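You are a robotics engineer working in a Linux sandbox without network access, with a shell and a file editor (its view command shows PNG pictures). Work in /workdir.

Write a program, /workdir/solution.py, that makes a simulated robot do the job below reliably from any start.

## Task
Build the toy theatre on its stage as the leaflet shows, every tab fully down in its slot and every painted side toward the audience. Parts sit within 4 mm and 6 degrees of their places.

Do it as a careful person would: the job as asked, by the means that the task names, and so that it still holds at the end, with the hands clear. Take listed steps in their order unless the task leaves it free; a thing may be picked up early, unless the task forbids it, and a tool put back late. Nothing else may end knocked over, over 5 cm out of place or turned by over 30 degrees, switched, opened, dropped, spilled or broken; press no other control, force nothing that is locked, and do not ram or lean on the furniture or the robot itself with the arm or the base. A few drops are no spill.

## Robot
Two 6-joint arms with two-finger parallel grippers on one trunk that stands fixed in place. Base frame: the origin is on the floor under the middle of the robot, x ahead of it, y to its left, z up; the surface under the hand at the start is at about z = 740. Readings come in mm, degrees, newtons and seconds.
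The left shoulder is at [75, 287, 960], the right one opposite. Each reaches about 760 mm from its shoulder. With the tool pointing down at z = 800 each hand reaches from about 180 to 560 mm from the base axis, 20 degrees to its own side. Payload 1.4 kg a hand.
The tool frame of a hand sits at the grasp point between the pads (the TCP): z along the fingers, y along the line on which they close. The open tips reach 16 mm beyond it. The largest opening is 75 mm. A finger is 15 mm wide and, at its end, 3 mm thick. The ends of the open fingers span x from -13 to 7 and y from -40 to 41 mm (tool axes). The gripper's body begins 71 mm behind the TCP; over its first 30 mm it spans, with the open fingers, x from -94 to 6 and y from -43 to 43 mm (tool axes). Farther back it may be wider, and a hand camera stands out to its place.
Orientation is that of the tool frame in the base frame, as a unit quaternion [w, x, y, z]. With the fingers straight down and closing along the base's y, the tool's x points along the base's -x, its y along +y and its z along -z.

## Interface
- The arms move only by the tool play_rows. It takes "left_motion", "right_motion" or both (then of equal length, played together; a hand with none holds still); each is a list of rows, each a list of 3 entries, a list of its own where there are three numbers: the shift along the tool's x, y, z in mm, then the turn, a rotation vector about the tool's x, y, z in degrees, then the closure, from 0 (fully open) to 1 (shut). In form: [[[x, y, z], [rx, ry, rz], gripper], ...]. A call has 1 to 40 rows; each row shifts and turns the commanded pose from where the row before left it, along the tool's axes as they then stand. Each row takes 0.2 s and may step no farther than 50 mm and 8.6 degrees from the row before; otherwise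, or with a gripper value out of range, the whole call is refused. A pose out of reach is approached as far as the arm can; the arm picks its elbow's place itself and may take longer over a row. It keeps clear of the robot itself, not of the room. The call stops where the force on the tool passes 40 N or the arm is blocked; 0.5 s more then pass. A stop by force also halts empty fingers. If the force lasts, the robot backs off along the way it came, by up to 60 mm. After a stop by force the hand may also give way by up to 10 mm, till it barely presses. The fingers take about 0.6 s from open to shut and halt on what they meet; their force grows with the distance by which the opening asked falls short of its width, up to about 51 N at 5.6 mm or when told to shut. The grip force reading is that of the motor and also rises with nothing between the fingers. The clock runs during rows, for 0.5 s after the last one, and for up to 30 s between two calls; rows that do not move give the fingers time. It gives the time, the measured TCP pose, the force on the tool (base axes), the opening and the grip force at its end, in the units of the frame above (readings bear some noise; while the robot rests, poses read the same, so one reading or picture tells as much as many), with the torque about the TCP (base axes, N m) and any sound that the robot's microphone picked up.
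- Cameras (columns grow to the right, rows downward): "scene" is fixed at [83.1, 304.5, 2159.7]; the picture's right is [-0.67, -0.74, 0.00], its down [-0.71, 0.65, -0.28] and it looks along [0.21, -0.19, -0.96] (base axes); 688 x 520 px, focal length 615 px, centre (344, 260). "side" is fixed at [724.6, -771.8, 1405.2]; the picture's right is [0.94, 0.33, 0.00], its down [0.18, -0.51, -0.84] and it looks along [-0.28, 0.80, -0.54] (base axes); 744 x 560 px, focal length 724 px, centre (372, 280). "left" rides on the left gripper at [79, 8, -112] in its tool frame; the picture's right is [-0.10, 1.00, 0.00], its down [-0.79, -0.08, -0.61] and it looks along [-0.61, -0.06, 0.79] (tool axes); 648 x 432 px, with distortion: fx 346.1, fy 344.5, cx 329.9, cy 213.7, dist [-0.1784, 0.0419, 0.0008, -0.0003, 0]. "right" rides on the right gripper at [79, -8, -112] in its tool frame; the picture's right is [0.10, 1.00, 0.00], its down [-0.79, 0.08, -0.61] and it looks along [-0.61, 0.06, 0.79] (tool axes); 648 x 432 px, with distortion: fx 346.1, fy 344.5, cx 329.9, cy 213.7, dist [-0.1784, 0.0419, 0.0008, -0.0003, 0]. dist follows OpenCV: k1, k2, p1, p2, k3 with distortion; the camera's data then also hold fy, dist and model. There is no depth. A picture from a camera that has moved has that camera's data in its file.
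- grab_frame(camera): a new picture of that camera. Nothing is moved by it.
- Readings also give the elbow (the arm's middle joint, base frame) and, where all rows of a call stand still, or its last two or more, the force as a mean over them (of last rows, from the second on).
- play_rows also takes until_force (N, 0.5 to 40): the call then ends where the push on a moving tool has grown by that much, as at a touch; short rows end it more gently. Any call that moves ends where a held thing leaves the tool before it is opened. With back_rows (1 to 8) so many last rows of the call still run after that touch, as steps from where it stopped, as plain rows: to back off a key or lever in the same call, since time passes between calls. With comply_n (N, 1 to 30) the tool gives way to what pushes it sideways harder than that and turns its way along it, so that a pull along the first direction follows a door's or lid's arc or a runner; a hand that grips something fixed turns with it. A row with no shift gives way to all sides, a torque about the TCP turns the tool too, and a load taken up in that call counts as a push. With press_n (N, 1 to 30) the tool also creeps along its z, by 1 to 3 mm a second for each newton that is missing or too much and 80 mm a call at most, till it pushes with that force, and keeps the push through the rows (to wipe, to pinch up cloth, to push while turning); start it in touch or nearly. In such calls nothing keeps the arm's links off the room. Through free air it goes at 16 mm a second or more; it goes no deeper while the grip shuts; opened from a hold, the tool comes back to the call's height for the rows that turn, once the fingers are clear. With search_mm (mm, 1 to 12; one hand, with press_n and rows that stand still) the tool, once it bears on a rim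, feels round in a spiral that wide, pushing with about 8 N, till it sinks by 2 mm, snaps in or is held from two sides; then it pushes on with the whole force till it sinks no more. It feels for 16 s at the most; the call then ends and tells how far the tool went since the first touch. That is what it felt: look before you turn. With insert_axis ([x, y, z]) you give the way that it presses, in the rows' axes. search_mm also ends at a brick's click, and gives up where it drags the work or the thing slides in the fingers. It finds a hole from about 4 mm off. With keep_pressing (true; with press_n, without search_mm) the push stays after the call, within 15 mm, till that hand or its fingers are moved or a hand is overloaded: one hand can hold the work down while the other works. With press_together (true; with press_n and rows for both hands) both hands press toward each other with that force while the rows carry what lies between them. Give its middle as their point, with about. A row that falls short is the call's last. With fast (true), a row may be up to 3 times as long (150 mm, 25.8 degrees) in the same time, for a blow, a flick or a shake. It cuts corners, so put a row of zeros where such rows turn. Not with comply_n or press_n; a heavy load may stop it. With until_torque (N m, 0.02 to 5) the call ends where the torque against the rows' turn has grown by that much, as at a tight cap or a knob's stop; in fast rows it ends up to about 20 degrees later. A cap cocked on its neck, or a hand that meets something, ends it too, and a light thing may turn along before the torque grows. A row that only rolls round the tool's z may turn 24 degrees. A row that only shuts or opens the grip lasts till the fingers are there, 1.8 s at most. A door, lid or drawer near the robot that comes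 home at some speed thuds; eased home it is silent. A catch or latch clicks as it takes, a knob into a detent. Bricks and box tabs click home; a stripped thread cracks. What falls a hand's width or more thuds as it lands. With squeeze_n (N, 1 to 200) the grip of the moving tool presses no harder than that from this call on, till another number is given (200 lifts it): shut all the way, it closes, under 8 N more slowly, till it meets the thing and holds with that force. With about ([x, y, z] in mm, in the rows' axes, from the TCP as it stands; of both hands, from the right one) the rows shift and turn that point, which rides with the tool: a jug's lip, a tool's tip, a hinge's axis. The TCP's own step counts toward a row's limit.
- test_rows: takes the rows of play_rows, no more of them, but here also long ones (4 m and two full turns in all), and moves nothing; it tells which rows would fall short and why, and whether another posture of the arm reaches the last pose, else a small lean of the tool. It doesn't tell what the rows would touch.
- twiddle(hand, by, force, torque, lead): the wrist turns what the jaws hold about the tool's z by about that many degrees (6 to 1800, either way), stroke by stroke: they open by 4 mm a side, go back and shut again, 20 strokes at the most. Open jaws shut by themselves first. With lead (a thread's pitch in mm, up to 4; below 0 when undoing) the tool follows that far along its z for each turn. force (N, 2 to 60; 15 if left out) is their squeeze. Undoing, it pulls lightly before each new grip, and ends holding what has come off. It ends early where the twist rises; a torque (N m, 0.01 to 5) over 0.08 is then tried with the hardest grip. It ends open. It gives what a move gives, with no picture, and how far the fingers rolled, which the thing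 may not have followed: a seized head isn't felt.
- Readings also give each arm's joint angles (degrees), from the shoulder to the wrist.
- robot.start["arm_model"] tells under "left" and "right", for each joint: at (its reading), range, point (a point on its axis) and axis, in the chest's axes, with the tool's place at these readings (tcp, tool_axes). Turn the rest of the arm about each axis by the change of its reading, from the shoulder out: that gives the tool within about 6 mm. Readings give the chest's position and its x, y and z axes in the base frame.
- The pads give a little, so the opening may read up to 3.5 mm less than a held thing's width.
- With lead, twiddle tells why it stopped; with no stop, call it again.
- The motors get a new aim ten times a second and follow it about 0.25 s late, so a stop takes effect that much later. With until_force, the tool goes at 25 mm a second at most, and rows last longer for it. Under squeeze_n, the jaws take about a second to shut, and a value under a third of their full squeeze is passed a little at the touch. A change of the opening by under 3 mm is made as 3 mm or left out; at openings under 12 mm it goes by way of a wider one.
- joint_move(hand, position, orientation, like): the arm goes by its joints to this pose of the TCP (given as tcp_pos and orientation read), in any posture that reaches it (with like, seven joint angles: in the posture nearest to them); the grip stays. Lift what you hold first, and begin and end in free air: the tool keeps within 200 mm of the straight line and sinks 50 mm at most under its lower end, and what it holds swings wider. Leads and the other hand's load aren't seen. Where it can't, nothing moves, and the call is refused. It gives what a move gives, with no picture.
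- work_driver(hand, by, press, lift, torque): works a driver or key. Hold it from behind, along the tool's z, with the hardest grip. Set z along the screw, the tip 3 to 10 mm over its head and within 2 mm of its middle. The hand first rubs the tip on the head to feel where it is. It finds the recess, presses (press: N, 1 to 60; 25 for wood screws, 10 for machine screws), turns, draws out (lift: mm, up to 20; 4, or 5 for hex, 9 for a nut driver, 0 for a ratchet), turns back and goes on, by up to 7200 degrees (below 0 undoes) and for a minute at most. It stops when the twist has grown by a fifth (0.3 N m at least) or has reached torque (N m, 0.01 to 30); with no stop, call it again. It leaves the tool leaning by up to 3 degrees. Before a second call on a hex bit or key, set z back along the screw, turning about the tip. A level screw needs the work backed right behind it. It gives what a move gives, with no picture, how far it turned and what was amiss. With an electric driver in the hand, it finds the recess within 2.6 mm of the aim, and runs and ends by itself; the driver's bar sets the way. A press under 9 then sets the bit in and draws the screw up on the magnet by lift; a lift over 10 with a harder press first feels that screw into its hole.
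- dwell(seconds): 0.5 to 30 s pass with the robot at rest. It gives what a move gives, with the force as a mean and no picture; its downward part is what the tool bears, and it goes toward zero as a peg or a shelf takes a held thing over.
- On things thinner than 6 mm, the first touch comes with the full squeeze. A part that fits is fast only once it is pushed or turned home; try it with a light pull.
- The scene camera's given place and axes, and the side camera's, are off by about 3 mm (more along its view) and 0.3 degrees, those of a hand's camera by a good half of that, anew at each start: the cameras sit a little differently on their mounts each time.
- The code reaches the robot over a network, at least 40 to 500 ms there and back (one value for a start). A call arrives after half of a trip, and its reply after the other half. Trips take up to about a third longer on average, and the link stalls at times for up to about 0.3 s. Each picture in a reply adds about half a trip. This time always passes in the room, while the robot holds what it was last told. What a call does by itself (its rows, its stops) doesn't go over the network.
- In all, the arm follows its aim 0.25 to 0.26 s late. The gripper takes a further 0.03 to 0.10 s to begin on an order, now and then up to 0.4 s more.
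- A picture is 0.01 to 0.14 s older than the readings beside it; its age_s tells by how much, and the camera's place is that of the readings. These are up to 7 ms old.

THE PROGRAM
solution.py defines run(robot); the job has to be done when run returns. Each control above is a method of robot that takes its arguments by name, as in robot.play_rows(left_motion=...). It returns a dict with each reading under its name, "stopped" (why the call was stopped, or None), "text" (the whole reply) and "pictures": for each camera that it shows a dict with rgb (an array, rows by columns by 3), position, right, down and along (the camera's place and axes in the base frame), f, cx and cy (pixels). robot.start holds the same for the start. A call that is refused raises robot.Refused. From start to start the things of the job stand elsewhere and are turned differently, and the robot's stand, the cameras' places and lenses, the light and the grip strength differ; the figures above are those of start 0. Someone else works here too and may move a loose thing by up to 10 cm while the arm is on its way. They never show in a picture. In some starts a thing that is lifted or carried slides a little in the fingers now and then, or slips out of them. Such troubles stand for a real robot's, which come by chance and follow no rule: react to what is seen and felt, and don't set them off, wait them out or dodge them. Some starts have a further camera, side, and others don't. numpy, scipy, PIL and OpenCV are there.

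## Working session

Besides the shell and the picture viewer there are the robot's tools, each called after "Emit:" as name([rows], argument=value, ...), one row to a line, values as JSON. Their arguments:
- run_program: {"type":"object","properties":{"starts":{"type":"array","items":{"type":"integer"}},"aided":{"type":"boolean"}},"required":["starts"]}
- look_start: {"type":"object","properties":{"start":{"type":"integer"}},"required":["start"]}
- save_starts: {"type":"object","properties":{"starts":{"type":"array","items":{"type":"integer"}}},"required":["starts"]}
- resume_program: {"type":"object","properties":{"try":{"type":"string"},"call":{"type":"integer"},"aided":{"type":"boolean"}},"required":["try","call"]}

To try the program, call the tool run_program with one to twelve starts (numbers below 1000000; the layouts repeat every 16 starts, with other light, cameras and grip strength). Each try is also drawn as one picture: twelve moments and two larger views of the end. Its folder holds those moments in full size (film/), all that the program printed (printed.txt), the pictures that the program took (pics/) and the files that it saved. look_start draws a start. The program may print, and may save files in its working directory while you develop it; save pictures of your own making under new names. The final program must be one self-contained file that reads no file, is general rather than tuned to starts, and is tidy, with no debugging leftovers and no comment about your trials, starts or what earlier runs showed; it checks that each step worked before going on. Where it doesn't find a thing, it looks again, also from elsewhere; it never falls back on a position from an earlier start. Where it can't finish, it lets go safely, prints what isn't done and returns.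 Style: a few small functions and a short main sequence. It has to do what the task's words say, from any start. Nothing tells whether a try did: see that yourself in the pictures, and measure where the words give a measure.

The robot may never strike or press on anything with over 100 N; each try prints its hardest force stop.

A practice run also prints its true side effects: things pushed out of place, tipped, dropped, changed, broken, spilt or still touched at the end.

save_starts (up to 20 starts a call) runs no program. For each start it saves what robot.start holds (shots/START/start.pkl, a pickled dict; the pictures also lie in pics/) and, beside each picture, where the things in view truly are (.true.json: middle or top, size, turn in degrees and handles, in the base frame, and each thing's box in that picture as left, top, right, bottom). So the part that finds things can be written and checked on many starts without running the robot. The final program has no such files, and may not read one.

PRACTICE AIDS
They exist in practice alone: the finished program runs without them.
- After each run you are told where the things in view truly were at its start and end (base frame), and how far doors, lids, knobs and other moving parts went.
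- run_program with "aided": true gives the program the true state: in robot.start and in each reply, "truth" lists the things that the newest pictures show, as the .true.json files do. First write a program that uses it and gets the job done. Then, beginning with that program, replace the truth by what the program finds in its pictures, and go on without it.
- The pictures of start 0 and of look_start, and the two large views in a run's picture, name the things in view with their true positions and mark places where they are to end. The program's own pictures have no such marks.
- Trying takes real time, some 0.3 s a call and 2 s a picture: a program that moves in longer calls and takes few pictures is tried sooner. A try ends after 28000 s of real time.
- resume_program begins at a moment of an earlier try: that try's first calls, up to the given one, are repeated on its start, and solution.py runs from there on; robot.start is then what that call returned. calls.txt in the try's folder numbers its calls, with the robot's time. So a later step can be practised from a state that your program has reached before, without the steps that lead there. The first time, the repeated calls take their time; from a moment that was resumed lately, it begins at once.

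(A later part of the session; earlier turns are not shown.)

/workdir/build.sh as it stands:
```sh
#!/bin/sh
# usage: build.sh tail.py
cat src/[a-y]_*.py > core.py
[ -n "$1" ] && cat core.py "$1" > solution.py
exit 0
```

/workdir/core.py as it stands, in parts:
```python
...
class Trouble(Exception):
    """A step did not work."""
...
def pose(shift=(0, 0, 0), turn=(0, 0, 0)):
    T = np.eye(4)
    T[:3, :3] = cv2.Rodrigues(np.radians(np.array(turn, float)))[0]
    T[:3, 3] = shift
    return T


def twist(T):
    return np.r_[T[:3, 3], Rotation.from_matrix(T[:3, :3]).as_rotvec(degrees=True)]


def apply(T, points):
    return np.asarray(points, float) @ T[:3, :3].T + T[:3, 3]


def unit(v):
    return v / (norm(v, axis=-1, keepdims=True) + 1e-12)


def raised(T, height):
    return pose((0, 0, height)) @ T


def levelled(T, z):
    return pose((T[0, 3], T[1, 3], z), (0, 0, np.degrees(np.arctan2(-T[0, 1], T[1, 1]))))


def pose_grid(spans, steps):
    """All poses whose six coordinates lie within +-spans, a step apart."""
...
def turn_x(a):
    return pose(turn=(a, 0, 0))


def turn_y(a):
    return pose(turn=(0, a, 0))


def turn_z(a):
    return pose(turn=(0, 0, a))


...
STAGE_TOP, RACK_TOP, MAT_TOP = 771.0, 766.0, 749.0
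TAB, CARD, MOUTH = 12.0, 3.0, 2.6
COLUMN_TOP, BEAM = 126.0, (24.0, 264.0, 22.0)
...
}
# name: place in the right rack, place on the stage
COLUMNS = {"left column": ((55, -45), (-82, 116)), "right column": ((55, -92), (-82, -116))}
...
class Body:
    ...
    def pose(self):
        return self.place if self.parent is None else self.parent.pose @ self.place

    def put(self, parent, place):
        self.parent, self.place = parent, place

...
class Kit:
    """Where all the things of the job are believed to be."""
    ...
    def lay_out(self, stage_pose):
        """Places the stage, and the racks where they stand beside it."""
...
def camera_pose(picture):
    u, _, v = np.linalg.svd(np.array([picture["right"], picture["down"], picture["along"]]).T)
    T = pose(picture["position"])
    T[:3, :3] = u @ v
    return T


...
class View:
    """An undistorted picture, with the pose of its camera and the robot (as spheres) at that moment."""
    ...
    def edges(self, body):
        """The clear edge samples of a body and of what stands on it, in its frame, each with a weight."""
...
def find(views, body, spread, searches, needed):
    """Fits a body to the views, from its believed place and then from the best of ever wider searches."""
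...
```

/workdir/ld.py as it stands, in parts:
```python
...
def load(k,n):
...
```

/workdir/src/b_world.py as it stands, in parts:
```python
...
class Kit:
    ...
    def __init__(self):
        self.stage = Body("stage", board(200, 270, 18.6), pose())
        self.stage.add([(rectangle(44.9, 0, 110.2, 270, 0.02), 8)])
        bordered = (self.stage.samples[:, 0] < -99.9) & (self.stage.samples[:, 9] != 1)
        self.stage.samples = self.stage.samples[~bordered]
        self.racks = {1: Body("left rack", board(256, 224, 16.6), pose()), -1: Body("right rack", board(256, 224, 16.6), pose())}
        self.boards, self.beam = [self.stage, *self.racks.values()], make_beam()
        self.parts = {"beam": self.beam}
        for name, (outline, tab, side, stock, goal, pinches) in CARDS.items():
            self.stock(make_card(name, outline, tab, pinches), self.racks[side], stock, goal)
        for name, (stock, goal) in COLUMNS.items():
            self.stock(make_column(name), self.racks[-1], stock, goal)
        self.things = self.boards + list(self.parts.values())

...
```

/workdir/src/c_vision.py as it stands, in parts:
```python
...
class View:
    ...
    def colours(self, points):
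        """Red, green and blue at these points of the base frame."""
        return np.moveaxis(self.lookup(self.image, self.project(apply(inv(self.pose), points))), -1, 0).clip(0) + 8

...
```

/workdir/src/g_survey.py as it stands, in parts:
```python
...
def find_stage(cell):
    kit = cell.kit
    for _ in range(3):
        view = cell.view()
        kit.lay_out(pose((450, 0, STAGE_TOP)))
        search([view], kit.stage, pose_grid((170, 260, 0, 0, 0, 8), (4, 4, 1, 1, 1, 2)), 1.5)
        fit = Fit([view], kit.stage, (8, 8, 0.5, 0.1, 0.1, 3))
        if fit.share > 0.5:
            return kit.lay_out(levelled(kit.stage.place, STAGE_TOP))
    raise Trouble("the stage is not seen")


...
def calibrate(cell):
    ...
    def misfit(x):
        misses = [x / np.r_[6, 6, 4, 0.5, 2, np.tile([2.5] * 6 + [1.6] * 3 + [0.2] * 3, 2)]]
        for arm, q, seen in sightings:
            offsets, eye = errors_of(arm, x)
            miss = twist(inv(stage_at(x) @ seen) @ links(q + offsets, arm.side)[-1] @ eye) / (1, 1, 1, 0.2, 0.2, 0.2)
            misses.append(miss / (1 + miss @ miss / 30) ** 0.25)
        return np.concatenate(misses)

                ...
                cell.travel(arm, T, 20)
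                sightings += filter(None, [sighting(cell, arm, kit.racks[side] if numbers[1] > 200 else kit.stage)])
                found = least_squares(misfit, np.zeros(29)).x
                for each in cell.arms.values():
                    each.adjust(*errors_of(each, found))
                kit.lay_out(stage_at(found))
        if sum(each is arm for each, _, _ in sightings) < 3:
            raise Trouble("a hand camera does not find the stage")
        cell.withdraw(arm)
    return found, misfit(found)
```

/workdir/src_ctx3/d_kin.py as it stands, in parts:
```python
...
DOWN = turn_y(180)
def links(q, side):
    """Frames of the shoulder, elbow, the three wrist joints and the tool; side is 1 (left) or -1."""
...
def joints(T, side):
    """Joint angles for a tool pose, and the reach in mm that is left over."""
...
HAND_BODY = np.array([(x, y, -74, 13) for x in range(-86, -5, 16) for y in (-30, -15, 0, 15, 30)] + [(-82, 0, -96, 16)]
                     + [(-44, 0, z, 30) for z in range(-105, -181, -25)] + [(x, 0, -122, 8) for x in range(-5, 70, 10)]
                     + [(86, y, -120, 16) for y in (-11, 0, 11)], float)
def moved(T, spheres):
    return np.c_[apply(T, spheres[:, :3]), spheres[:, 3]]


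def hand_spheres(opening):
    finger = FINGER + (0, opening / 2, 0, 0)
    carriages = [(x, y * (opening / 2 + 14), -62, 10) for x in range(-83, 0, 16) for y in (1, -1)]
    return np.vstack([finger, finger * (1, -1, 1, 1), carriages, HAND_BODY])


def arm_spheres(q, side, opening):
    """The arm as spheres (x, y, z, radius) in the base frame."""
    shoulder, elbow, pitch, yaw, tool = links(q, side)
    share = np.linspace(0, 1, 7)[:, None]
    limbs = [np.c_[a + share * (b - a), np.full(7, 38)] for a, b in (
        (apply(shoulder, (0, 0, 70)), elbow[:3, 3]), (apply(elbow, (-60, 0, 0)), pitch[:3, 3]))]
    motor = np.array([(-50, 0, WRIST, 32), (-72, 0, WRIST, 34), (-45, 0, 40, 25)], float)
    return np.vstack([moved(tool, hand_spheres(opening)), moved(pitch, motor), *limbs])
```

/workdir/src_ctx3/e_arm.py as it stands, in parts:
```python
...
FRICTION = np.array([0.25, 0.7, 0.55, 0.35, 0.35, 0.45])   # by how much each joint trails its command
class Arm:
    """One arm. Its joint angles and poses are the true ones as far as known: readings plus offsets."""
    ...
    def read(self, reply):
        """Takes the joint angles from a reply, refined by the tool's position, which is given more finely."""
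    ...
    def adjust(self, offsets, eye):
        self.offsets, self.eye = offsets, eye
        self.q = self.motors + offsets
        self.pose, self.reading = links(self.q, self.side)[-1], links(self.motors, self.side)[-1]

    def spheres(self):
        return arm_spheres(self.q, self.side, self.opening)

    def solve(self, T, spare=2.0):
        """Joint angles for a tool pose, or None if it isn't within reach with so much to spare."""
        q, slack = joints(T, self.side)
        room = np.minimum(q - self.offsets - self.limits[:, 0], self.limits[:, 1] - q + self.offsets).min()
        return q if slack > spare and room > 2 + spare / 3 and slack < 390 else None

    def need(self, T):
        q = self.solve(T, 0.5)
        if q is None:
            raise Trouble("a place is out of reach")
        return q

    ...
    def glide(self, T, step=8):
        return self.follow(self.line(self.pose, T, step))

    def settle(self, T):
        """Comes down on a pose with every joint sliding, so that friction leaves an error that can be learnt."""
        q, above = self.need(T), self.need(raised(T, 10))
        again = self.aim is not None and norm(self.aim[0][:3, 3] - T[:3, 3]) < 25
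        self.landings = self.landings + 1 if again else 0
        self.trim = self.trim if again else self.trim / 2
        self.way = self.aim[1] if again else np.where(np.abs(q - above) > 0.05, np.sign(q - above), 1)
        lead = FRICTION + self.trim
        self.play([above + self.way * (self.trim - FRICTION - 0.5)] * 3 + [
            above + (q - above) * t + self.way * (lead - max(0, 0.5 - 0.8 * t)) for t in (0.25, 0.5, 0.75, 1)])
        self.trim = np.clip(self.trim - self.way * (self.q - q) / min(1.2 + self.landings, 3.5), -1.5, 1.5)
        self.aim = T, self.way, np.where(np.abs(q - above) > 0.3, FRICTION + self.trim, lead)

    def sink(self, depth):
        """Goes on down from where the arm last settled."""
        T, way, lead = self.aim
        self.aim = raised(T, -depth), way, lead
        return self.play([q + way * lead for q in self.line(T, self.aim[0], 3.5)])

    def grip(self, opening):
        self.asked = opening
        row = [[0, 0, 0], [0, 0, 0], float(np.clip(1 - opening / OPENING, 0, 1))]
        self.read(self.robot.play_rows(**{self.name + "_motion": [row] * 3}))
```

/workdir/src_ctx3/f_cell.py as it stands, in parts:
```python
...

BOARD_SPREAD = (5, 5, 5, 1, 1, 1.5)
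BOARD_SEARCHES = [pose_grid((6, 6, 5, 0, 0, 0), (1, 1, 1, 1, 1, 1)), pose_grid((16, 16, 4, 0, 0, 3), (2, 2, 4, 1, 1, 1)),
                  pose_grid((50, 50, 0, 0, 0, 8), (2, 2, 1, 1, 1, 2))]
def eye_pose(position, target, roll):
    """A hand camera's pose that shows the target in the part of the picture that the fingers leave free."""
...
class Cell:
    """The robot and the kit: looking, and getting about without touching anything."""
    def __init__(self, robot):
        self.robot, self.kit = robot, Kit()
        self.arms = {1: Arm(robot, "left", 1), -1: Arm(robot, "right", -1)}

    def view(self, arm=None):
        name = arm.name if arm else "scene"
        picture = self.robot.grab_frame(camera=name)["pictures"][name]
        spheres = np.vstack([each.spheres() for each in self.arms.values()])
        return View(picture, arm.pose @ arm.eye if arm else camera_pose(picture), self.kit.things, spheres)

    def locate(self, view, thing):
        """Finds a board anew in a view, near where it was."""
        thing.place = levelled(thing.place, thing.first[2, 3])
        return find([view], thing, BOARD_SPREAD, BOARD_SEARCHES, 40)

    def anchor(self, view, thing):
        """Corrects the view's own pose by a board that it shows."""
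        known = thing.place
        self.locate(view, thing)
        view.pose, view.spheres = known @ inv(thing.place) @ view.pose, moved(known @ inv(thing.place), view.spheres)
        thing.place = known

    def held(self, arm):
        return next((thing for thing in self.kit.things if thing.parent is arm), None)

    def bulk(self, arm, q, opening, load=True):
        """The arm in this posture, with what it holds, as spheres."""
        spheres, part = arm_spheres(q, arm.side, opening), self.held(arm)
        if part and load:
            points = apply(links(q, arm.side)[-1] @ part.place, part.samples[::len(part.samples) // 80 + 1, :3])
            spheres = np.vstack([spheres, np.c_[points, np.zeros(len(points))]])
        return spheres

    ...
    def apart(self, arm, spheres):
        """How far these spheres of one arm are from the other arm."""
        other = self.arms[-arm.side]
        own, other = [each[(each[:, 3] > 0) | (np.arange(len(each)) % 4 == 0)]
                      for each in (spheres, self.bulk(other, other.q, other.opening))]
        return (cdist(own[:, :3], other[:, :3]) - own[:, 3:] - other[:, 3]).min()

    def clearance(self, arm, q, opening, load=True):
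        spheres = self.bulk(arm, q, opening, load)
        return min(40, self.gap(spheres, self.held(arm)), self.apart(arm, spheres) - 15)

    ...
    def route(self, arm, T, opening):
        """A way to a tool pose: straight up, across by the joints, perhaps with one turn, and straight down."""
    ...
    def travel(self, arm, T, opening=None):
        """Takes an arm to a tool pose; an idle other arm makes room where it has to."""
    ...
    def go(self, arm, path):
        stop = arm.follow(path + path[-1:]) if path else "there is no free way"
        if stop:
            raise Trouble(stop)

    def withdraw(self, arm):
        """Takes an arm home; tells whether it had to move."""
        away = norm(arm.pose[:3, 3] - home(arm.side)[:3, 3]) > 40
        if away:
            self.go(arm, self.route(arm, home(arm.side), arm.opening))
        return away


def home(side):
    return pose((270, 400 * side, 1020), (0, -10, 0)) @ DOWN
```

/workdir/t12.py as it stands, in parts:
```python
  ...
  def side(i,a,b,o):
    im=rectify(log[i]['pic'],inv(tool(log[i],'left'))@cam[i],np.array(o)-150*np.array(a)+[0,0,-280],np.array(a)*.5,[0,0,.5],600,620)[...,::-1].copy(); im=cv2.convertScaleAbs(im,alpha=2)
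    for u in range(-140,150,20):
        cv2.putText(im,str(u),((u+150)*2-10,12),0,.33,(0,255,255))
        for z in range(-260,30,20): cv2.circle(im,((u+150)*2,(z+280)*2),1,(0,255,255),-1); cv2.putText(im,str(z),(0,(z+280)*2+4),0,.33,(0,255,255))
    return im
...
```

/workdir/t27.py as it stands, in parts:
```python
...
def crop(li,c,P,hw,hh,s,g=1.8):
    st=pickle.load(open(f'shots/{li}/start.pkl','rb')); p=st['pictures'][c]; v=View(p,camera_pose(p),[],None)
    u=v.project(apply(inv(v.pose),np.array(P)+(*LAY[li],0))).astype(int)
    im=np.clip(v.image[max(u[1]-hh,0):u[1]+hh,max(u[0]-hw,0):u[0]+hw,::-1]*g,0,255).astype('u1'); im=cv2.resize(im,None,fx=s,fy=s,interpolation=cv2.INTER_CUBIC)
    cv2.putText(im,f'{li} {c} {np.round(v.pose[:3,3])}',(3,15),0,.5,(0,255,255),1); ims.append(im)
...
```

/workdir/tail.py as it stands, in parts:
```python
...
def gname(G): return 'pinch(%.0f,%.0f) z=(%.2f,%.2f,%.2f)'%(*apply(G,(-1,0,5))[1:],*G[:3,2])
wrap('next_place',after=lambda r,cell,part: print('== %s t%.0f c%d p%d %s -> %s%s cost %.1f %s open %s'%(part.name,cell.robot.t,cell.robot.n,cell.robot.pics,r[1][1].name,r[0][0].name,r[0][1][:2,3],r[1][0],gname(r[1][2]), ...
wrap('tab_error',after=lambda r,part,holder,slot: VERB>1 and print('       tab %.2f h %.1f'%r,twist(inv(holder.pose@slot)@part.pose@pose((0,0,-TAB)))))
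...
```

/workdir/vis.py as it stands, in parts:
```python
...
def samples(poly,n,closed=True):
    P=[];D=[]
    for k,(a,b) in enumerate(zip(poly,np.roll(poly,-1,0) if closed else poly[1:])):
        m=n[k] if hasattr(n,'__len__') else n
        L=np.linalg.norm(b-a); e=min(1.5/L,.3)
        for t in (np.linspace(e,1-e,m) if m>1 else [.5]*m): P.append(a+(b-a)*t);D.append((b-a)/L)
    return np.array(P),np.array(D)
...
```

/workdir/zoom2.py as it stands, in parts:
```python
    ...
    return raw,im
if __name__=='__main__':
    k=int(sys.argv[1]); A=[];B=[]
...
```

```bash
cd /workdir; python3 - <<'E'
def sub(f,a,b,n=1):
    s=open('src/'+f).read(); assert s.count(a)>=1,(f,a); open('src/'+f,'w').write(s.replace(a,b) if n==0 else s.replace(a,b,n))
sub('e_arm.py','''3.5), -1.5, 1.5)''','''3.5), -2.5, 2.5)''')
sub('e_arm.py','''    def grip(self, opening):''','''    def shove(self, T, distance):
        """Goes along x from a pose against a steady load, leading each joint by as much as it has lagged."""
        lead = np.zeros(6)
        for x in [*np.linspace(0, distance, int(abs(distance) / 4) + 2), distance, distance]:
            q = self.need(pose((x, 0, 0)) @ T)
            if self.play([q + lead]):
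                break
            lead = np.clip(lead + 0.7 * (q - self.q), -9, 9)
        self.glide(pose((-6 * np.sign(distance), 0, 0)) @ self.pose, 3)

    def grip(self, opening):''')
sub('f_cell.py','''        self.robot, self.kit = robot, Kit()
''','''        self.robot, self.kit, self.scene_error = robot, Kit(), pose()
''')
sub('f_cell.py','''        return View(picture, arm.pose @ arm.eye if arm else camera_pose(picture), self.kit.things, spheres)

    def locate(self, view, thing):
        """Finds a board anew in a view, near where it was."""
        thing.place = levelled(thing.place, thing.first[2, 3])
        return find([view], thing, BOARD_SPREAD, BOARD_SEARCHES, 40)
''','''        camera = arm.pose @ arm.eye if arm else self.scene_error @ camera_pose(picture)
        return View(picture, camera, self.kit.things, spheres)

    def locate(self, view, thing, spread=BOARD_SPREAD):
        """Finds a board, or the lying beam, anew in a view, near where it was."""
        thing.place = levelled(thing.place, thing.first[2, 3])
        return find([view], thing, spread, BOARD_SEARCHES, 40)
''')
sub('f_cell.py','''BOARD_SPREAD = (5, 5, 5, 1, 1, 1.5)
''','''BOARD_SPREAD, FLAT_SPREAD = (5, 5, 5, 1, 1, 1.5), (8, 8, 0.5, 0.1, 0.1, 3)
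''')
sub('f_cell.py','''        spheres = self.bulk(arm, q, opening, load)
        return min(40, self.gap(spheres, self.held(arm)), self.apart(arm, spheres) - 15)''','''        spheres = self.bulk(arm, q, opening, load)
        return min(40, self.gap(spheres, self.held(arm)), self.apart(arm, spheres) - 15, fold_room(q, arm.side))''')
sub('d_kin.py','''def arm_spheres(q, side, opening):
    """The arm as spheres (x, y, z, radius) in the base frame."""
    shoulder, elbow, pitch, yaw, tool = links(q, side)
    share = np.linspace(0, 1, 7)[:, None]
    limbs = [np.c_[a + share * (b - a), np.full(7, 38)] for a, b in (
        (apply(shoulder, (0, 0, 70)), elbow[:3, 3]), (apply(elbow, (-60, 0, 0)), pitch[:3, 3]))]
''','''def limb(start, end):
    return np.c_[np.linspace(start, end, 7), np.full(7, 38)]


def between(these, those):
    """The gap between two sets of spheres."""
    return (cdist(these[:, :3], those[:, :3]) - these[:, 3:] - those[:, 3]).min()


def fold_room(q, side):
    """How far the hand is from coming too near its own upper arm."""
    shoulder, elbow, _, _, tool = links(q, side)
    return between(moved(tool, HAND_BODY), limb(apply(shoulder, (0, 0, -40)), elbow[:3, 3])) - 10


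def arm_spheres(q, side, opening):
    """The arm as spheres (x, y, z, radius) in the base frame."""
    shoulder, elbow, pitch, _, tool = links(q, side)
    limbs = limb(apply(shoulder, (0, 0, 70)), elbow[:3, 3]), limb(apply(elbow, (-60, 0, 0)), pitch[:3, 3])
''')
sub('f_cell.py','''        own, other = [each[(each[:, 3] > 0) | (np.arange(len(each)) % 4 == 0)]
                      for each in (spheres, self.bulk(other, other.q, other.opening))]
        return (cdist(own[:, :3], other[:, :3]) - own[:, 3:] - other[:, 3]).min()''','''        return between(*[each[(each[:, 3] > 0) | (np.arange(len(each)) % 4 == 0)]
                         for each in (spheres, self.bulk(other, other.q, other.opening))])''')
sub('g_survey.py','(8, 8, 0.5, 0.1, 0.1, 3))','FLAT_SPREAD)')
sub('g_survey.py','''        cell.withdraw(arm)
    return found, misfit(found)
''','''        cell.withdraw(arm)
    cell.scene_error = kit.stage.place @ inv(stage)


def spot_beam(cell, view):
    """Finds the lying beam in the scene picture as a red bar."""
    beam, stage = cell.kit.beam, cell.kit.stage.first
    grid = stage @ pose((-150, 0, 0)) @ pose_grid((150, 280, 0, 0, 0, 60), (4, 8, 1, 1, 1, 3))
    probes = [(x, y, -0.5 if x else 1) for x in (-26, 0, 26) for y in range(-120, 121, 20)] + [(0, 146, -1), (0, -146, -1)]
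    scores = 0
    for x, y, weight in probes:
        red, green, blue = view.colours(grid[:, :3, :3] @ (x, y, 0) + grid[:, :3, 3])
        scores += weight * np.clip((red - 2 * green + blue) / (red + green + blue), 0, 0.25)
    if scores.max() < 0.7:
        raise Trouble("the beam is not seen")
    attitude = np.rint(inv(stage) @ beam.place)[:3, :3]
    lay_beam(beam, grid[scores.argmax()] @ pose((0, 0, -11)), attitude)


def lay_beam(beam, middle, attitude):
    """Notes that the beam lies with its middle here, turned from this pose by quarter turns."""
    turn = pose()
    turn[:3, :3] = attitude
    beam.put(None, middle @ turn @ pose((0, 0, -BEAM[2] / 2)))
    beam.first = beam.place


def overview(cell):
    """With the hands out of the way, finds again in the scene picture what lies loose."""
    for arm in cell.arms.values():
        cell.withdraw(arm)
    view = cell.view()
    for thing in cell.kit.boards:
        cell.locate(view, thing, FLAT_SPREAD)
    if cell.kit.beam.parent is None:
        spot_beam(cell, view)


def beam_evidence(view, beam):
    """How well a view bears out the beam's attitude: swags on the upper half of its front, a dark slot on top."""
    camera, evidence = apply(inv(beam.pose), view.pose[:3, 3]), 0
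    if unit(camera - (-11, 0, 12))[0] < -0.25:
        upper, lower = [view.colours(apply(beam.pose, [(-11, y, z) for y in range(-100, 101)])) for z in (15, 5.5)]
        evidence += np.log(upper[1]).std() - np.log(lower[1]).std() - 0.05
    if unit(camera - (0, 0, 24))[2] > 0.25:
        slot, beside = [view.colours(apply(beam.pose, [(0, y + at, 24) for y in range(-10, 11)])) for at in (0, 40)]
        evidence += min(np.log(beside[0].mean() / slot[0].mean()), 0.6) - 0.2
    return evidence


def inspect_beam(cell):
    """Looks at the lying beam from near, to tell where exactly it is and which of its faces is which."""
    beam = cell.kit.beam
    overview(cell)
    middle = levelled(beam.place @ pose((0, 0, BEAM[2] / 2)), MAT_TOP + 12)
    arm = cell.arms[1 if middle[1, 3] > 0 else -1]
    posts = viewpoints(cell, arm, middle[:3, 3], (270, 330, 400), (180, 150), (55, 65), (90, -90, 60, -60, 120, -120))
    cell.go(arm, next(filter(None, (cell.route(arm, T, arm.opening) for T in posts)), None))
    view = cell.view(arm)
    cell.locate(view, beam)
    middle, options = beam.place @ pose((0, 0, BEAM[2] / 2)), []
    for turn in (turn_y(roll) @ turn_z(facing) for roll in (0, 90, 180, 270) for facing in (0, 180)):
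        lay_beam(beam, middle, turn[:3, :3])
        options.append((beam_evidence(view, beam), turn[:3, :3]))
    evidence, attitude = max(options, key=lambda option: option[0])
    lay_beam(beam, middle, attitude)
    cell.locate(view, beam)
    if evidence < 0.1:
        raise Trouble("neither the beam's slot nor its pattern is seen")
''')
E
cat > src/h_plan.py <<'E'
# ---------------------------------------------------------------- choosing grips and viewpoints

PINCH = pose((-1, 0, 5))   # the middle of the pads, in the tool's frame


def backed(T, distance):
    """A tool pose drawn back from a part: upward, or along the fingers where one lies over the other."""
    return raised(T, distance) if abs(T[2, 1]) < 0.5 else T @ pose((0, 0, -distance))


def outlook(cell, arm, T):
    """How many edge samples of the nearest board the hand's own camera has in its picture."""
    thing = min(cell.kit.boards, key=lambda thing: norm(thing.pose[:3, 3] - T[:3, 3]))
    x, y, z = apply(inv(T @ arm.eye) @ thing.pose, thing.samples[thing.samples[:, 2] > -0.1, :3]).T
    return ((np.abs(x) < z) & (y > -0.62 * z) & (y < 0.2 * z)).sum()


class Stance:
    """Whether a hand fits at a part in some place, how well (cost), and how wide it may open there."""

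    def __init__(self, cell, arm, part, T):
        self.cost = np.inf
        postures = [arm.solve(T, 8), arm.solve(raised(T, 20), 5), arm.solve(backed(T, 40), 1)]
        if any(q is None or fold_room(q, arm.side) < 10 for q in postures):
            return
        for extra in (26, 18, 12, 7):
            self.opening = part.thickness + extra
            gap = min(cell.gap(arm_spheres(q, arm.side, self.opening), part) for q in postures)
            if gap > 1.5 + extra / 10:
                slack = joints(raised(T, 20), arm.side)[1]
                self.cost = 40 / extra + 8 / min(gap, 8) + 100 / slack + 300 / (outlook(cell, arm, raised(T, 20)) + 20)
                return


def grips(part, holds):
    """Tool poses in the part's frame that take it by its faces at these holds, each with a cost."""
    found = []
    for hold, facing, tilt in itertools.product(holds, (90, -90), range(-80, 81, 10)):
        G = hold @ turn_x(tilt) @ turn_z(facing) @ DOWN @ inv(PINCH)
        if part.distance(moved(part.pose @ G, HAND_BODY)) > 8:
            found.append((G, (tilt / 35) ** 2 + abs(hold[1, 3]) / 25))
    return sorted(found, key=lambda grip: grip[1])


def best_grip(cell, part, places, holds=None):
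    """The cheapest (cost, arm, grip, stances) with which one hand has the part in all these places, or None."""
    best = None
    for (G, cost), arm in itertools.product(grips(part, holds or part.holds), cell.arms.values()):
        if all(arm.solve(place @ G, 8) is not None for place in places) and (best is None or cost < best[0] - 7):
            stances = [Stance(cell, arm, part, place @ G) for place in places]
            cost += sum(stance.cost for stance in stances) + (places[-1] @ G)[1, 0] * -arm.side
            if cost < (best[0] if best else np.inf):
                best = cost, arm, G, stances
    return best


def free_slots(kit, part):
    for holder in kit.boards:
        for slot, thickness, length in holder.slots:
            taken = any(thing.parent is holder and norm(thing.place[:2, 3] - slot[:2, 3]) < 10 for thing in kit.things)
            if thickness == part.tab[0] and length >= part.tab[1] and not taken:
                yield holder, slot


def next_place(cell, part):
    """The part's goal, or a free slot on the way to it from which the other hand or another grip can go on."""
    seat = cell.kit.goal(part)
    goal = seat[0].pose @ seat[1]
    direct = best_grip(cell, part, [part.pose, goal])
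    options = [(direct[0], seat, direct)] if direct else []
    if not direct or direct[0] > 20:
        for holder, slot in free_slots(cell.kit, part):
            first = best_grip(cell, part, [part.pose, holder.pose @ slot])
            second = first and best_grip(cell, part, [holder.pose @ slot, goal])
            if second:
                options.append((first[0] + second[0] + (holder is not cell.kit.stage) * 8, (holder, slot), first))
    if not options:
        raise Trouble("no grip reaches both its place and its goal")
    return min(options, key=lambda option: option[0])[1:]


def viewpoints(cell, arm, target, distances, azimuths, elevations, rolls):
    """Free tool poses from which an arm's camera looks at a point; azimuths go from the front to the arm's side."""
    for distance, azimuth, elevation in itertools.product(distances, azimuths, elevations):
        way = apply(turn_z(-azimuth * arm.side) @ turn_y(elevation), (-distance, 0, 0))
        for roll in rolls:
            T = eye_pose(target + way, target, roll * arm.side) @ inv(arm.eye)
            q = arm.solve(T, 10)
            if q is not None and cell.clearance(arm, q, arm.opening) > 25:
                yield T
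                break


def take_post(cell, watcher, part, base):
    """Takes the idle hand to where its camera sees the held part and the board under it, if it doesn't yet."""
    def worth(T):
        view.pose = T @ watcher.eye
        view.spheres = np.vstack([arm_spheres(watcher.need(T), watcher.side, watcher.opening), part.parent.spheres()])
        own, ground = view.edges(part), view.edges(base)
        low = own[own[:, 2] < part.low[2] + 45]
        upright = np.abs(low[:, 5]) > 0.5
        way = apply(inv(part.pose), view.pose[:3, 3])
        seen = min(upright.sum() / 12, (~upright).sum() / 4, ground[:, 10].sum() / 120, 1)
        return seen * min(1, 270 / norm(way)) * min(1, 1.4 * abs(unit(way)[0]))

    view = View(cell.robot.start["pictures"][watcher.name], pose(), cell.kit.things, None)
    if watcher.solve(watcher.pose, 0.5) is not None and worth(watcher.pose) > 0.8:
        return
    posts = viewpoints(cell, watcher, apply(part.pose, (0, 0, 10)), (210, 270, 340, 420), (-40, -15, 10, 30, 50, 65, 85),
                       (15, 30, 45), (0, 35, -35))
    ranked = sorted(posts, key=lambda T: np.abs(watcher.need(T) - watcher.q).sum() / 3000 - worth(T))
    cell.go(watcher, next(filter(None, (cell.route(watcher, T, watcher.opening) for T in ranked[:6])), None))


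E
cat > src/i_work.py <<'E'
# ---------------------------------------------------------------- taking and setting parts

IN_HAND, IN_SLOT = (1.5, 0.4, 1.5, 0.3, 1.5, 0.4), (1, 1, 1.5, 1, 1, 1)
HAND_SEARCHES = [pose_grid((6, 0, 6, 0, 4, 0), (1, 1, 1, 1, 1, 1)), pose_grid((18, 0, 18, 0, 24, 0), (1.5, 1, 1.5, 1, 1, 1))]
SLOT_SEARCHES = [pose_grid((1, 2, 14, 8, 4, 0), (1, 1, 1, 1, 2, 1))]
NUDGES = [(0, 0), (0, 0), (1.2, 0), (-1.2, 0), (0, 1.2), (0, -1.2), (2.2, 0), (-2.2, 0)]


def approach(cell, arm, part, G, opening):
    """Puts the open fingers on both sides of a part, after a look from just above it."""
    def tool(height):
        return raised(part.pose, height) @ G

    for _ in range(3):
        heights = [h for h in range(20, 141, 10) if arm.solve(tool(h), 3) is not None] or [20]
        hover = next((h for h in heights if part.distance(moved(tool(h), hand_spheres(0))) > 10), heights[-1])
        cell.travel(arm, tool(hover), opening)
        cell.locate(cell.view(arm), part.parent or part)
        if norm((arm.pose - tool(hover))[:2, 3]) < 12:
            arm.glide(tool(12))
            return arm.settle(tool(0))
    raise Trouble("the hand does not come to lie over it")


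def leave(cell, arm, part):
    """Draws the open fingers back till they are clear of a part."""
    ways = [h for h in range(20, 141, 10) if arm.solve(backed(arm.pose, h), 1) is not None] or [10]
    clear = next((h for h in ways if part.distance(moved(backed(arm.pose, h), hand_spheres(0))) > 15), ways[-1])
    arm.glide(backed(arm.pose, clear), 6)


def pick(cell, arm, part, G, opening):
    approach(cell, arm, part, G, opening)
    arm.grip(0)
    x, _, z, _, turn, _ = twist(inv(arm.pose @ PINCH) @ part.pose @ G @ PINCH)
    part.put(arm, PINCH @ pose((x, 0, z), (0, turn, 0)) @ inv(G @ PINCH), G @ PINCH)
    arm.glide(raised(arm.pose, TAB + 12), 4)
    check_hold(arm, part)


def check_hold(arm, part):
    if not 0.4 * part.thickness < arm.opening < part.thickness + 2:
        raise Trouble("it is not between the fingers")


def both_views(cell, arm, holder):
    """A picture from each hand; the first places the holder's board, and the board places the second."""
    base = holder.parent or holder
    own, other = cell.view(arm), cell.view(cell.arms[-arm.side])
    cell.locate(own, base)
    cell.anchor(other, base)
    if holder is not base:
        find([own, other], holder, IN_SLOT, SLOT_SEARCHES, 12)
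    return own, other


def watch(cell, arm, part, holder):
    """Measures a held part, which can only have slid in the plane of the pads, and the holder under it."""
    check_hold(arm, part)
    views = both_views(cell, arm, holder)
    x, _, z, _, turn, _ = twist(inv(PINCH) @ part.place @ part.pivot)
    part.place = PINCH @ pose((x, 0, z), (0, turn, 0)) @ inv(part.pivot)
    find(views, part, IN_HAND, HAND_SEARCHES, 12)


def tab_error(part, seat):
    """How far the ends of the part's tab lie beside where they belong, and how high the part is above its seat."""
    ends = np.array([(0, part.tab[1] / 2, -TAB), (0, -part.tab[1] / 2, -TAB)])
    off = apply(inv(seat) @ part.pose, ends) - ends
    return np.abs(off[:, :2]).max(), off[:, 2].mean()


def insert(cell, arm, part, holder, slot):
    """Lines a held part up over its slot and lowers it; where it stays on the rim, tries again a little aside."""
    def seat():
        return holder.pose @ slot @ pose((*nudge, 0))

    def tool(height):
        return raised(seat(), part.depth + height) @ inv(part.place)

    nudge = 0, 0
    cell.travel(arm, tool(22))
    take_post(cell, cell.arms[-arm.side], part, holder.parent or holder)
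    arm.settle(tool(12))
    watch(cell, arm, part, holder)
    for nudge in NUDGES:
        for allowed in (0.8, 0.9, 1.0, 1.2):
            for _ in range(3):
                arm.settle(tool(4))
                if tab_error(part, seat())[0] < allowed - 0.1:
                    break
            watch(cell, arm, part, holder)
            miss, height = tab_error(part, seat())
            if miss < allowed:
                break
        arm.sink(height - part.depth + 8)
        height = tab_error(part, seat())[1]
        if height < part.depth - 2.5:
            return arm.sink(height + 1)
        arm.glide(raised(arm.pose, 10), 4)
    raise Trouble("it does not go into its place")


def release(cell, arm, part, holder, slot, opening):
    """Lets go of a part and measures how it sits."""
    arm.grip(opening)
    part.put(holder, slot)
    leave(cell, arm, part)
    find(both_views(cell, arm, holder), part, IN_SLOT, SLOT_SEARCHES, 12)


def seated(kit, part):
    holder, slot = kit.goal(part)
    off = np.abs(twist(inv(slot) @ part.place))
    return part.parent is holder and off[:3].max() < 3 and off[3:].max() < 4


def set_part(cell, part):
    for _ in range(4):
        if part is cell.kit.beam and part.parent is None:
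            inspect_beam(cell)
        (holder, slot), (_, arm, G, (taking, leaving)) = next_place(cell, part)
        pick(cell, arm, part, G, taking.opening)
        insert(cell, arm, part, holder, slot)
        release(cell, arm, part, holder, slot, leaving.opening)
        if seated(cell.kit, part):
            return
    raise Trouble("it does not sit fully down")


E
cat > src/j_move.py <<'E'
# ---------------------------------------------------------------- bringing far boards within reach

FARTHEST = {"stage": 478, "left rack": 425, "right rack": 430}


def clear_way(cell, thing, distance):
    """Lays the beam down in front of the stage if it is in the way of a board that is to be pulled."""
    kit, beam = cell.kit, cell.kit.beam
    overview(cell)
    points = np.c_[apply(beam.pose, beam.samples[:, :3]), np.zeros(len(beam.samples))]
    if min(thing.distance(points + (x, 0, 0, 0)) for x in np.linspace(0, distance, 6)) > 5:
        return
    inspect_beam(cell)
    lying, attitude = beam.place, np.rint(inv(kit.stage.first) @ beam.place)[:3, :3]
    lay_beam(beam, kit.stage.first @ pose((-170, 0, MAT_TOP + 12 - STAGE_TOP)), attitude)
    spot, beam.place = beam.place, lying
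    grip = best_grip(cell, beam, [lying, spot])
    if grip is None:
        raise Trouble("the beam cannot be laid out of the way")
    _, arm, G, (taking, leaving) = grip
    pick(cell, arm, beam, G, taking.opening)
    cell.travel(arm, raised(spot, 25) @ inv(beam.place))
    arm.settle(raised(spot, 4) @ inv(beam.place))
    arm.sink(8)
    arm.grip(leaving.opening)
    beam.put(None, spot)
    leave(cell, arm, beam)


def pull_near(cell, handle):
    """Pulls a board toward the robot, with a finger behind a part that stands in it, till it is within reach."""
    thing = handle.parent
    for _ in range(3):
        distance = thing.place[0, 3] - FARTHEST[thing.name]
        if distance < 14:
            return
        clear_way(cell, thing, distance)
        pulled = pose((-distance, 0, 0))
        grip = best_grip(cell, handle, [handle.pose, pulled @ handle.pose], [pose((0, -handle.place[1, 3], 16))])
        if grip is None:
            break
        _, arm, G, stances = grip
        approach(cell, arm, handle, G, min(stance.opening for stance in stances))
        arm.shove(handle.pose @ G, -distance - (arm.opening - CARD) / 2)
        thing.place = pulled @ thing.place
        leave(cell, arm, handle)
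        cell.locate(cell.view(arm), thing)
    raise Trouble(f"the {thing.name} does not come within reach")


def push_back(cell, thing):
    """Pushes a board back to where it stood, with shut fingertips on the middle of its front."""
    def tool():
        return thing.pose @ pose((thing.low[0] - 12, 0, -7), (0, -pitch, 0)) @ turn_z(roll) @ DOWN @ pose((1, 0, -16))

    def fits(T):
        q = arm.solve(T, 8)
        return q is not None and cell.gap(arm_spheres(q, arm.side, 0), None) > 4

    for _ in range(3):
        distance = thing.first[0, 3] - thing.place[0, 3]
        if distance < 15:
            return
        arm = cell.arms[1 if thing.place[1, 3] > 0 else -1]
        for pitch, roll in itertools.product((20, 30, 40, 50), (90, -90)):
            if fits(tool()) and fits(raised(tool(), 30)) and arm.solve(pose((distance + 12, 0, 0)) @ tool()) is not None:
                break
        else:
            break
        cell.travel(arm, raised(tool(), 30), 0)
        cell.locate(cell.view(arm), thing)
        arm.settle(tool())
        arm.shove(tool(), distance + 9)
        thing.place = pose((distance, 0, 0)) @ thing.place
        arm.glide(pose((-10, 0, 30)) @ arm.pose)
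        cell.locate(cell.view(arm), thing)
    raise Trouble(f"the {thing.name} is not back in its place")


E
cat > src/k_main.py <<'E'
# ---------------------------------------------------------------- the job

STEPS = [(set_part, "bridge"), (pull_near, "wave"), (set_part, "gondola"), (set_part, "wave"), (pull_near, "wave"),
         (set_part, "harlequin"), (set_part, "lady"), (set_part, "clown"), (set_part, "doctor"),
         (set_part, "pink house"), (set_part, "orange house"), (set_part, "backdrop"), (pull_near, "crest"),
         (set_part, "left curtain"), (set_part, "right curtain"), (set_part, "left column"), (set_part, "right column"),
         (set_part, "beam"), (set_part, "crest")]
E
cat > fake.py <<'E'
"""offline stand-in for the robot: perfect arms, no pictures"""
from dbg import *
import core
LAY=[(485,40),(388,21),(490,-4),(392,112),(388,46),(446,-85),(429,57),(480,154),(484,132),(439,-2),(523,52),(439,112),(529,111),(431,18),(386,22),(377,71)]
BEAMS={5:(-218,118,1),7:(-215,160,1),12:(-172,82,0),4:(-180,-32,0),13:(-152,0,0)}
class R: pass
def make(li,xy=None):
    r=R(); r.start=pickle.load(open(f'shots/{li}/start.pkl','rb')); cell=Cell(r); kit=cell.kit
    kit.lay_out(pose((*(xy or LAY[li]),771)))
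    x,y,roll=BEAMS.get(li,(-152,0,0)); lay_beam(kit.beam,kit.stage.place@pose((x,y,-10-3*roll)),(turn_z(180)@turn_y(90) if roll else pose())[:3,:3])
    for a in cell.arms.values(): a.motors=joints(home(a.side),a.side)[0]; a.adjust(a.offsets,a.eye); a.command=a.reading; a.opening=a.asked=20
    return cell
def play(self,commands,**o):
    self.rows=getattr(self,'rows',0)+len(commands); self.motors=commands[-1]; self.opening=self.asked; self.adjust(self.offsets,self.eye)
def grip(self,o): self.asked=self.opening=o
def gname(G):
    z=G[:3,2]; return 'pinch(%.0f,%.0f) z=(%.2f,%.2f,%.2f) cam(%.1f,%.1f)'%(*apply(G,(-1,0,5))[1:],*z,*G[:2,0])
def fake():
    Arm.play=play; core.FRICTION[:]=0; Arm.grip=grip; core.check_hold=lambda *a:None
    Cell.view=lambda s,a=None:None; Cell.locate=lambda *a:None; Cell.anchor=lambda *a:None; core.find=lambda *a:None
    core.spot_beam=lambda *a:None; n=[0]
    def ev(v,b): n[0]+=1; return n[0]%8==1
    core.beam_evidence=ev
if __name__=='__main__':
  import sys,traceback
  fake(); V='-v' in sys.argv
  for li in map(int,[a for a in sys.argv[1:] if a[0]!='-']):
    cell=make(li); print('layout',li,LAY[li],end='\n' if V else ' '); kit=cell.kit
    o=core.next_place
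    def np_(cell,part):
        t=time.time(); r=o(cell,part); (h,s),(c,arm,G,st)=r
        if V: print('  %-14s'%part.name,arm.name,'->',h.name,s[:2,3],'cost %.1f'%c,gname(G),'open',[x.opening for x in st],'%.1fs'%(time.time()-t),end=' ')
        else: print('%s:%s%.0f'%(part.name[:4] if ' ' not in part.name else part.name[0]+part.name.split()[1][:3],arm.name[0].upper(),c),end=' ')
        return r
    core.next_place=np_
    for f,n in STEPS+[(push_back,b) for b in kit.boards]:
        t=time.time(); r0=[getattr(a,'rows',0) for a in cell.arms.values()]; p=kit.parts.get(n,n)
        try:
            b=p.parent; x0=b and b.place[0,3]; b0=kit.beam.place; f(cell,p)
            if f is pull_near and x0!=b.place[0,3]: print('[pull %s %.0f%s]'%(b.name,x0-b.place[0,3],' parked' if norm(b0-kit.beam.place)>5 else ''),end=' ')
        except Trouble as e:
            print('\n   !!',f.__name__,p.name,'TROUBLE',e,[fr.name for fr in traceback.extract_tb(e.__traceback__)][1:],end=' ')
            if f is set_part: p.put(*kit.goal(p))
            for a in cell.arms.values(): a.motors=joints(home(a.side),a.side)[0]; a.adjust(a.offsets,a.eye)
        if V: print('| %.1fs rows'%(time.time()-t),[getattr(a,'rows',0)-x for a,x in zip(cell.arms.values(),r0)])
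    core.next_place=o; print(flush=True)
E
./build.sh; (time python3 fake.py 13 -v) 2>&1 | cut -c1-200 & python3 fake.py 12 -v > v/f12.txt 2>&1; wait; cut -c1-200 v/f12.txt
```

```text
Traceback (most recent call last):
  File "/workdir/fake.py", line 2, in <module>
    from dbg import *
  File "/workdir/dbg.py", line 2, in <module>
    from core import *
  File "/workdir/core.py", line 140, in <module>
    class Body:
  File "/workdir/core.py", line 170, in Body
    def put(self, parent, place, pivot=pose()):
                                       ~~~~^^
TypeError: 'property' object is not callable

real	0m0.805s
user	0m0.609s
sys	0m0.067s
Traceback (most recent call last):
  File "/workdir/fake.py", line 2, in <module>
    from dbg import *
  File "/workdir/dbg.py", line 2, in <module>
    from core import *
  File "/workdir/core.py", line 140, in <module>
    class Body:
  File "/workdir/core.py", line 170, in Body
    def put(self, parent, place, pivot=pose()):
                                       ~~~~^^
TypeError: 'property' object is not callable
```

```bash
cd /workdir; sed -i 's/pivot=pose()):/pivot=np.eye(4)):/' src/b_world.py; ./build.sh; (time python3 fake.py 13 -v) 2>&1 | cut -c1-200 & python3 fake.py 12 -v > v/f12.txt 2>&1; wait; cut -c1-200 v/f12.txt
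```

```text
layout 13 (431, 18)
  bridge         left -> stage [58.  0.] cost 8.7 pinch(0,50) z=(0.00,-0.50,-0.87) cam(-0.0,0.9) open [29.0, 29.0] 0.1s | 3.1s rows [135, 53]
| 0.0s rows [0, 0]
  gondola        left -> stage [30.  0.] cost 10.7 pinch(2,28) z=(0.00,-0.50,-0.87) cam(-0.0,0.9) open [29.0, 15.0] 0.4s | 4.0s rows [147, 109]
  wave           left -> stage [2. 0.] cost 10.4 pinch(16,16) z=(0.00,-0.00,-1.00) cam(-0.0,1.0) open [29.0, 29.0] 0.9s | 4.9s rows [184, 116]
| 0.0s rows [0, 0]
  harlequin      right -> stage [-26.  54.] cost 8.2 pinch(0,36) z=(0.00,0.50,-0.87) cam(-0.0,-0.9) open [29.0, 29.0] 0.1s | 3.7s rows [120, 170]
  lady           right -> stage [-26.  18.] cost 7.4 pinch(0,36) z=(0.00,0.34,-0.94) cam(-0.0,-0.9) open [29.0, 29.0] 0.1s | 3.5s rows [106, 172]
  clown          right -> stage [-26. -18.] cost 7.9 pinch(0,36) z=(0.00,0.34,-0.94) cam(-0.0,-0.9) open [29.0, 29.0] 0.1s | 3.4s rows [48, 136]
  doctor         right -> stage [-26. -54.] cost 7.3 pinch(0,44) z=(0.00,0.17,-0.98) cam(-0.0,-1.0) open [29.0, 29.0] 0.1s | 2.5s rows [123, 131]
  pink house     left -> stage [ 58. -84.] cost 11.8 pinch(14,75) z=(0.00,-0.64,-0.77) cam(-0.0,0.8) open [29.0, 29.0] 0.1s | 5.6s rows [282, 107]
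  orange house   left -> stage [58. 84.] cost 9.1 pinch(14,75) z=(0.00,-0.34,-0.94) cam(-0.0,0.9) open [29.0, 29.0] 0.9s | 3.3s rows [120, 67]
  backdrop       left -> stage [86.  0.] cost 15.2 pinch(0,126) z=(0.00,-0.34,-0.94) cam(-0.0,-0.9) open [29.0, 29.0] 0.3s | 2.9s rows [101, 126]
| 0.0s rows [0, 0]
  left curtain   right -> stage [-54.   96.6] cost 12.0 pinch(2,90) z=(0.00,0.50,-0.87) cam(-0.0,-0.9) open [29.0, 29.0] 0.2s | 3.9s rows [134, 169]
  right curtain  right -> stage [-54.  -96.6] cost 8.3 pinch(-2,90) z=(0.00,0.17,-0.98) cam(-0.0,-1.0) open [29.0, 29.0] 0.2s | 2.2s rows [40, 120]
  left column    right -> stage [-82. 116.] cost 12.4 pinch(0,105) z=(0.77,-0.00,-0.64) cam(-0.6,-0.0) open [39, 47] 0.7s | 8.4s rows [95, 197]
  right column   right -> stage [ -82. -116.] cost 7.6 pinch(0,105) z=(0.30,0.17,-0.94) cam(-0.8,-0.5) open [47, 47] 0.5s | 5.4s rows [51, 154]

   !! set_part beam TROUBLE there is no free way ['set_part', 'inspect_beam', 'go'] | 0.3s rows [56, 38]
  crest          right -> beam [0. 0.] cost 8.4 pinch(0,27) z=(0.00,0.34,-0.94) cam(-0.0,-0.9) open [29.0, 29.0] 0.1s | 2.3s rows [47, 144]
| 0.0s rows [0, 0]
| 0.0s rows [0, 0]
| 0.0s rows [0, 0]


real	1m0.500s
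user	0m59.957s
sys	0m0.082s
layout 12 (529, 111)
  bridge         left -> stage [2. 0.] cost 11.9 pinch(0,50) z=(0.00,-0.34,-0.94) cam(-0.0,0.9) open [29.0, 29.0] 1.3s   bridge         left -> stage [58.  0.] cost 17.1 pinch(0,50) z=(0.00,-0.87,-0.5
[pull left rack 79 parked] | 2.0s rows [300, 61]
  gondola        left -> stage [30.  0.] cost 14.2 pinch(2,28) z=(0.00,-0.50,-0.87) cam(-0.0,-0.9) open [29.0, 15.0] 0.6s | 9.4s rows [150, 83]
  wave           left -> stage [2. 0.] cost 12.4 pinch(0,16) z=(0.00,0.00,-1.00) cam(-0.0,-1.0) open [29.0, 29.0] 1.0s | 5.8s rows [189, 135]
[pull stage 51] | 1.5s rows [182, 61]
  harlequin      right -> stage [-26.  54.] cost 11.1 pinch(0,36) z=(0.00,0.77,-0.64) cam(-0.0,-0.6) open [29.0, 29.0] 0.3s | 4.4s rows [93, 149]
  lady           right -> stage [-26.  18.] cost 10.0 pinch(0,36) z=(0.00,0.77,-0.64) cam(-0.0,-0.6) open [29.0, 29.0] 0.1s | 1.6s rows [0, 163]
  clown          left -> stage [-26. -18.] cost 9.1 pinch(0,36) z=(0.00,-0.64,-0.77) cam(-0.0,0.8) open [29.0, 29.0] 0.2s | 3.1s rows [147, 135]
  doctor         right -> stage [-26. -54.] cost 9.1 pinch(0,36) z=(0.00,0.64,-0.77) cam(-0.0,-0.8) open [29.0, 29.0] 0.1s | 3.6s rows [90, 137]
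  pink house     left -> stage [ 58. -84.] cost 15.0 pinch(14,75) z=(0.00,-0.34,-0.94) cam(-0.0,-0.9) open [29.0, 29.0] 0.1s | 4.5s rows [266, 124]
  orange house   left -> stage [58. 84.] cost 10.7 pinch(14,75) z=(0.00,-0.34,-0.94) cam(-0.0,0.9) open [29.0, 29.0] 1.0s | 3.4s rows [142, 27]

   !! set_part backdrop TROUBLE no grip reaches both its place and its goal ['set_part', 'np_', 'next_place'] | 0.1s rows [0, 0]
[pull right rack 74] | 0.5s rows [0, 96]
  left curtain   right -> stage [-54.  -96.6] cost 12.2 pinch(2,90) z=(0.00,0.64,-0.77) cam(-0.0,-0.8) open [29.0, 29.0] 1.2s   left curtain   left -> stage [-54.   96.6] cost 8.4 pinch(2,90) z=(0.00,
  right curtain  right -> stage [-54.  -96.6] cost 11.3 pinch(-2,90) z=(0.00,0.50,-0.87) cam(-0.0,-0.9) open [29.0, 29.0] 0.2s | 12.4s rows [89, 168]
  left column    right -> stage [ -82. -116.] cost 10.9 pinch(0,105) z=(0.50,-0.00,-0.87) cam(-0.9,-0.0) open [39, 47] 3.3s   left column    left -> stage [-82. 116.] cost 8.0 pinch(0,105) z=(0.50,-0.
  right column   right -> stage [ -82. -116.] cost 8.2 pinch(0,105) z=(0.30,0.17,-0.94) cam(-0.8,-0.5) open [47, 47] 0.5s | 2.8s rows [31, 152]

   !! set_part beam TROUBLE there is no free way ['set_part', 'inspect_beam', 'go'] | 0.4s rows [53, 57]
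  crest          left -> beam [0. 0.] cost 9.6 pinch(0,27) z=(0.00,-0.50,-0.87) cam(-0.0,0.9) open [29.0, 29.0] 0.2s | 3.6s rows [170, 59]
| 0.5s rows [78, 59]
| 0.8s rows [118, 0]
| 0.1s rows [0, 90]
```

```bash
cd /workdir; cat > t29.py <<'E'
from fake import *
fake()
for li in (0,2,5,7,8,9,10,11,12):
  print('layout',li,LAY[li])
  for xr in (430,415,400):
    row=[]
    for xs in (490,480,470,460,450,440):
        cell=make(li); kit=cell.kit
        for n in ["bridge","gondola","wave","harlequin","lady","clown","doctor","pink house","orange house"]: kit.parts[n].put(*kit.parts[n].goal)
        kit.stage.place[0,3]=min(xs,LAY[li][0]); kit.racks[1].place[0,3]=min(xr,LAY[li][0]-25); p=kit.parts['backdrop']
        b=best_grip(cell,p,[p.pose,kit.stage.pose@p.goal[1]])
        row.append('%d:%5.1f(%2.0f,%2.0f)'%(xs,b[0],*[joints(raised(P@b[2],20),b[1].side)[1] for P in (p.pose,kit.stage.pose@p.goal[1])]) if b else '%d:     -      '%xs)
    print('  ',xr,*row)
E
python3 t29.py
```

```text
layout 0 (485, 40)
   430 490:     -       480:     -       470:     -       460:     -       450:     -       440:     -      
   415 490:     -       480:     -       470:     -       460:     -       450:     -       440: 22.5(19,25)
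   400 490:     -       480:     -       470:     -       460:     -       450:     -       440: 17.3(36,15)
layout 2 (490, -4)
   430 490:     -       480:     -       470:     -       460:     -       450: 51.0(24,82) 440: 36.1( 8,81)
   415 490:     -       480:     -       470:     -       460:     -       450: 22.6(23,19) 440: 20.8(23,28)
   400 490:     -       480:     -       470: 23.9(27,13) 460: 20.4(36,11) 450: 16.4(36,21) 440: 14.9(36,30)
layout 5 (446, -85)
   430 490: 19.3(28,33) 480: 19.3(28,33) 470: 19.3(28,33) 460: 19.3(28,33) 450: 19.3(28,33) 440: 18.9(28,39)
   415 490: 18.6(28,49) 480: 18.6(28,49) 470: 18.6(28,49) 460: 18.6(28,49) 450: 18.6(28,49) 440: 18.3(34,39)
   400 490: 17.4(41,49) 480: 17.4(41,49) 470: 17.4(41,49) 460: 17.4(41,49) 450: 17.4(41,49) 440: 17.2(41,55)
layout 7 (480, 154)
   430 490:     -       480:     -       470:     -       460:     -       450:     -       440:     -      
   415 490:     -       480:     -       470:     -       460:     -       450:     -       440: 32.4( 9,30)
   400 490:     -       480:     -       470:     -       460:     -       450: 20.2(23,22) 440: 18.8(23,31)
layout 8 (484, 132)
   430 490:     -       480:     -       470:     -       460:     -       450:     -       440:     -      
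   415 490:     -       480:     -       470:     -       460:     -       450:     -       440:     -      
   400 490:     -       480:     -       470:     -       460:     -       450: 25.4(13,24) 440: 18.3(30,26)
layout 9 (439, -2)
   430 490: 20.6(23,29) 480: 20.6(23,29) 470: 20.6(23,29) 460: 20.6(23,29) 450: 20.6(23,29) 440: 20.6(23,29)
   415 490: 20.6(23,29) 480: 20.6(23,29) 470: 20.6(23,29) 460: 20.6(23,29) 450: 20.6(23,29) 440: 20.6(23,29)
   400 490: 14.8(36,31) 480: 14.8(36,31) 470: 14.8(36,31) 460: 14.8(36,31) 450: 14.8(36,31) 440: 14.8(36,31)
layout 10 (523, 52)
   430 490:     -       480:     -       470:     -       460:     -       450:     -       440:     -      
   415 490:     -       480:     -       470:     -       460:     -       450:     -       440: 21.6(26,15)
   400 490: 55.9(15,58) 480:     -       470:     -       460:     -       450: 22.0(28,18) 440: 18.2(37,14)
layout 11 (439, 112)
   430 490: 19.9(24,22) 480: 19.9(24,22) 470: 19.9(24,22) 460: 19.9(24,22) 450: 19.9(24,22) 440: 19.9(24,22)
   415 490: 19.9(24,22) 480: 19.9(24,22) 470: 19.9(24,22) 460: 19.9(24,22) 450: 19.9(24,22) 440: 19.9(24,22)
   400 490: 18.5(36,22) 480: 18.5(36,22) 470: 18.5(36,22) 460: 18.5(36,22) 450: 18.5(36,22) 440: 18.5(36,22)
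layout 12 (529, 111)
   430 490:     -       480:     -       470:     -       460:     -       450:     -       440:     -      
   415 490:     -       480:     -       470:     -       460:     -       450:     -       440: 20.3(23,21)
   400 490:     -       480:     -       470:     -       460:     -       450:     -       440: 18.7(36,21)
```

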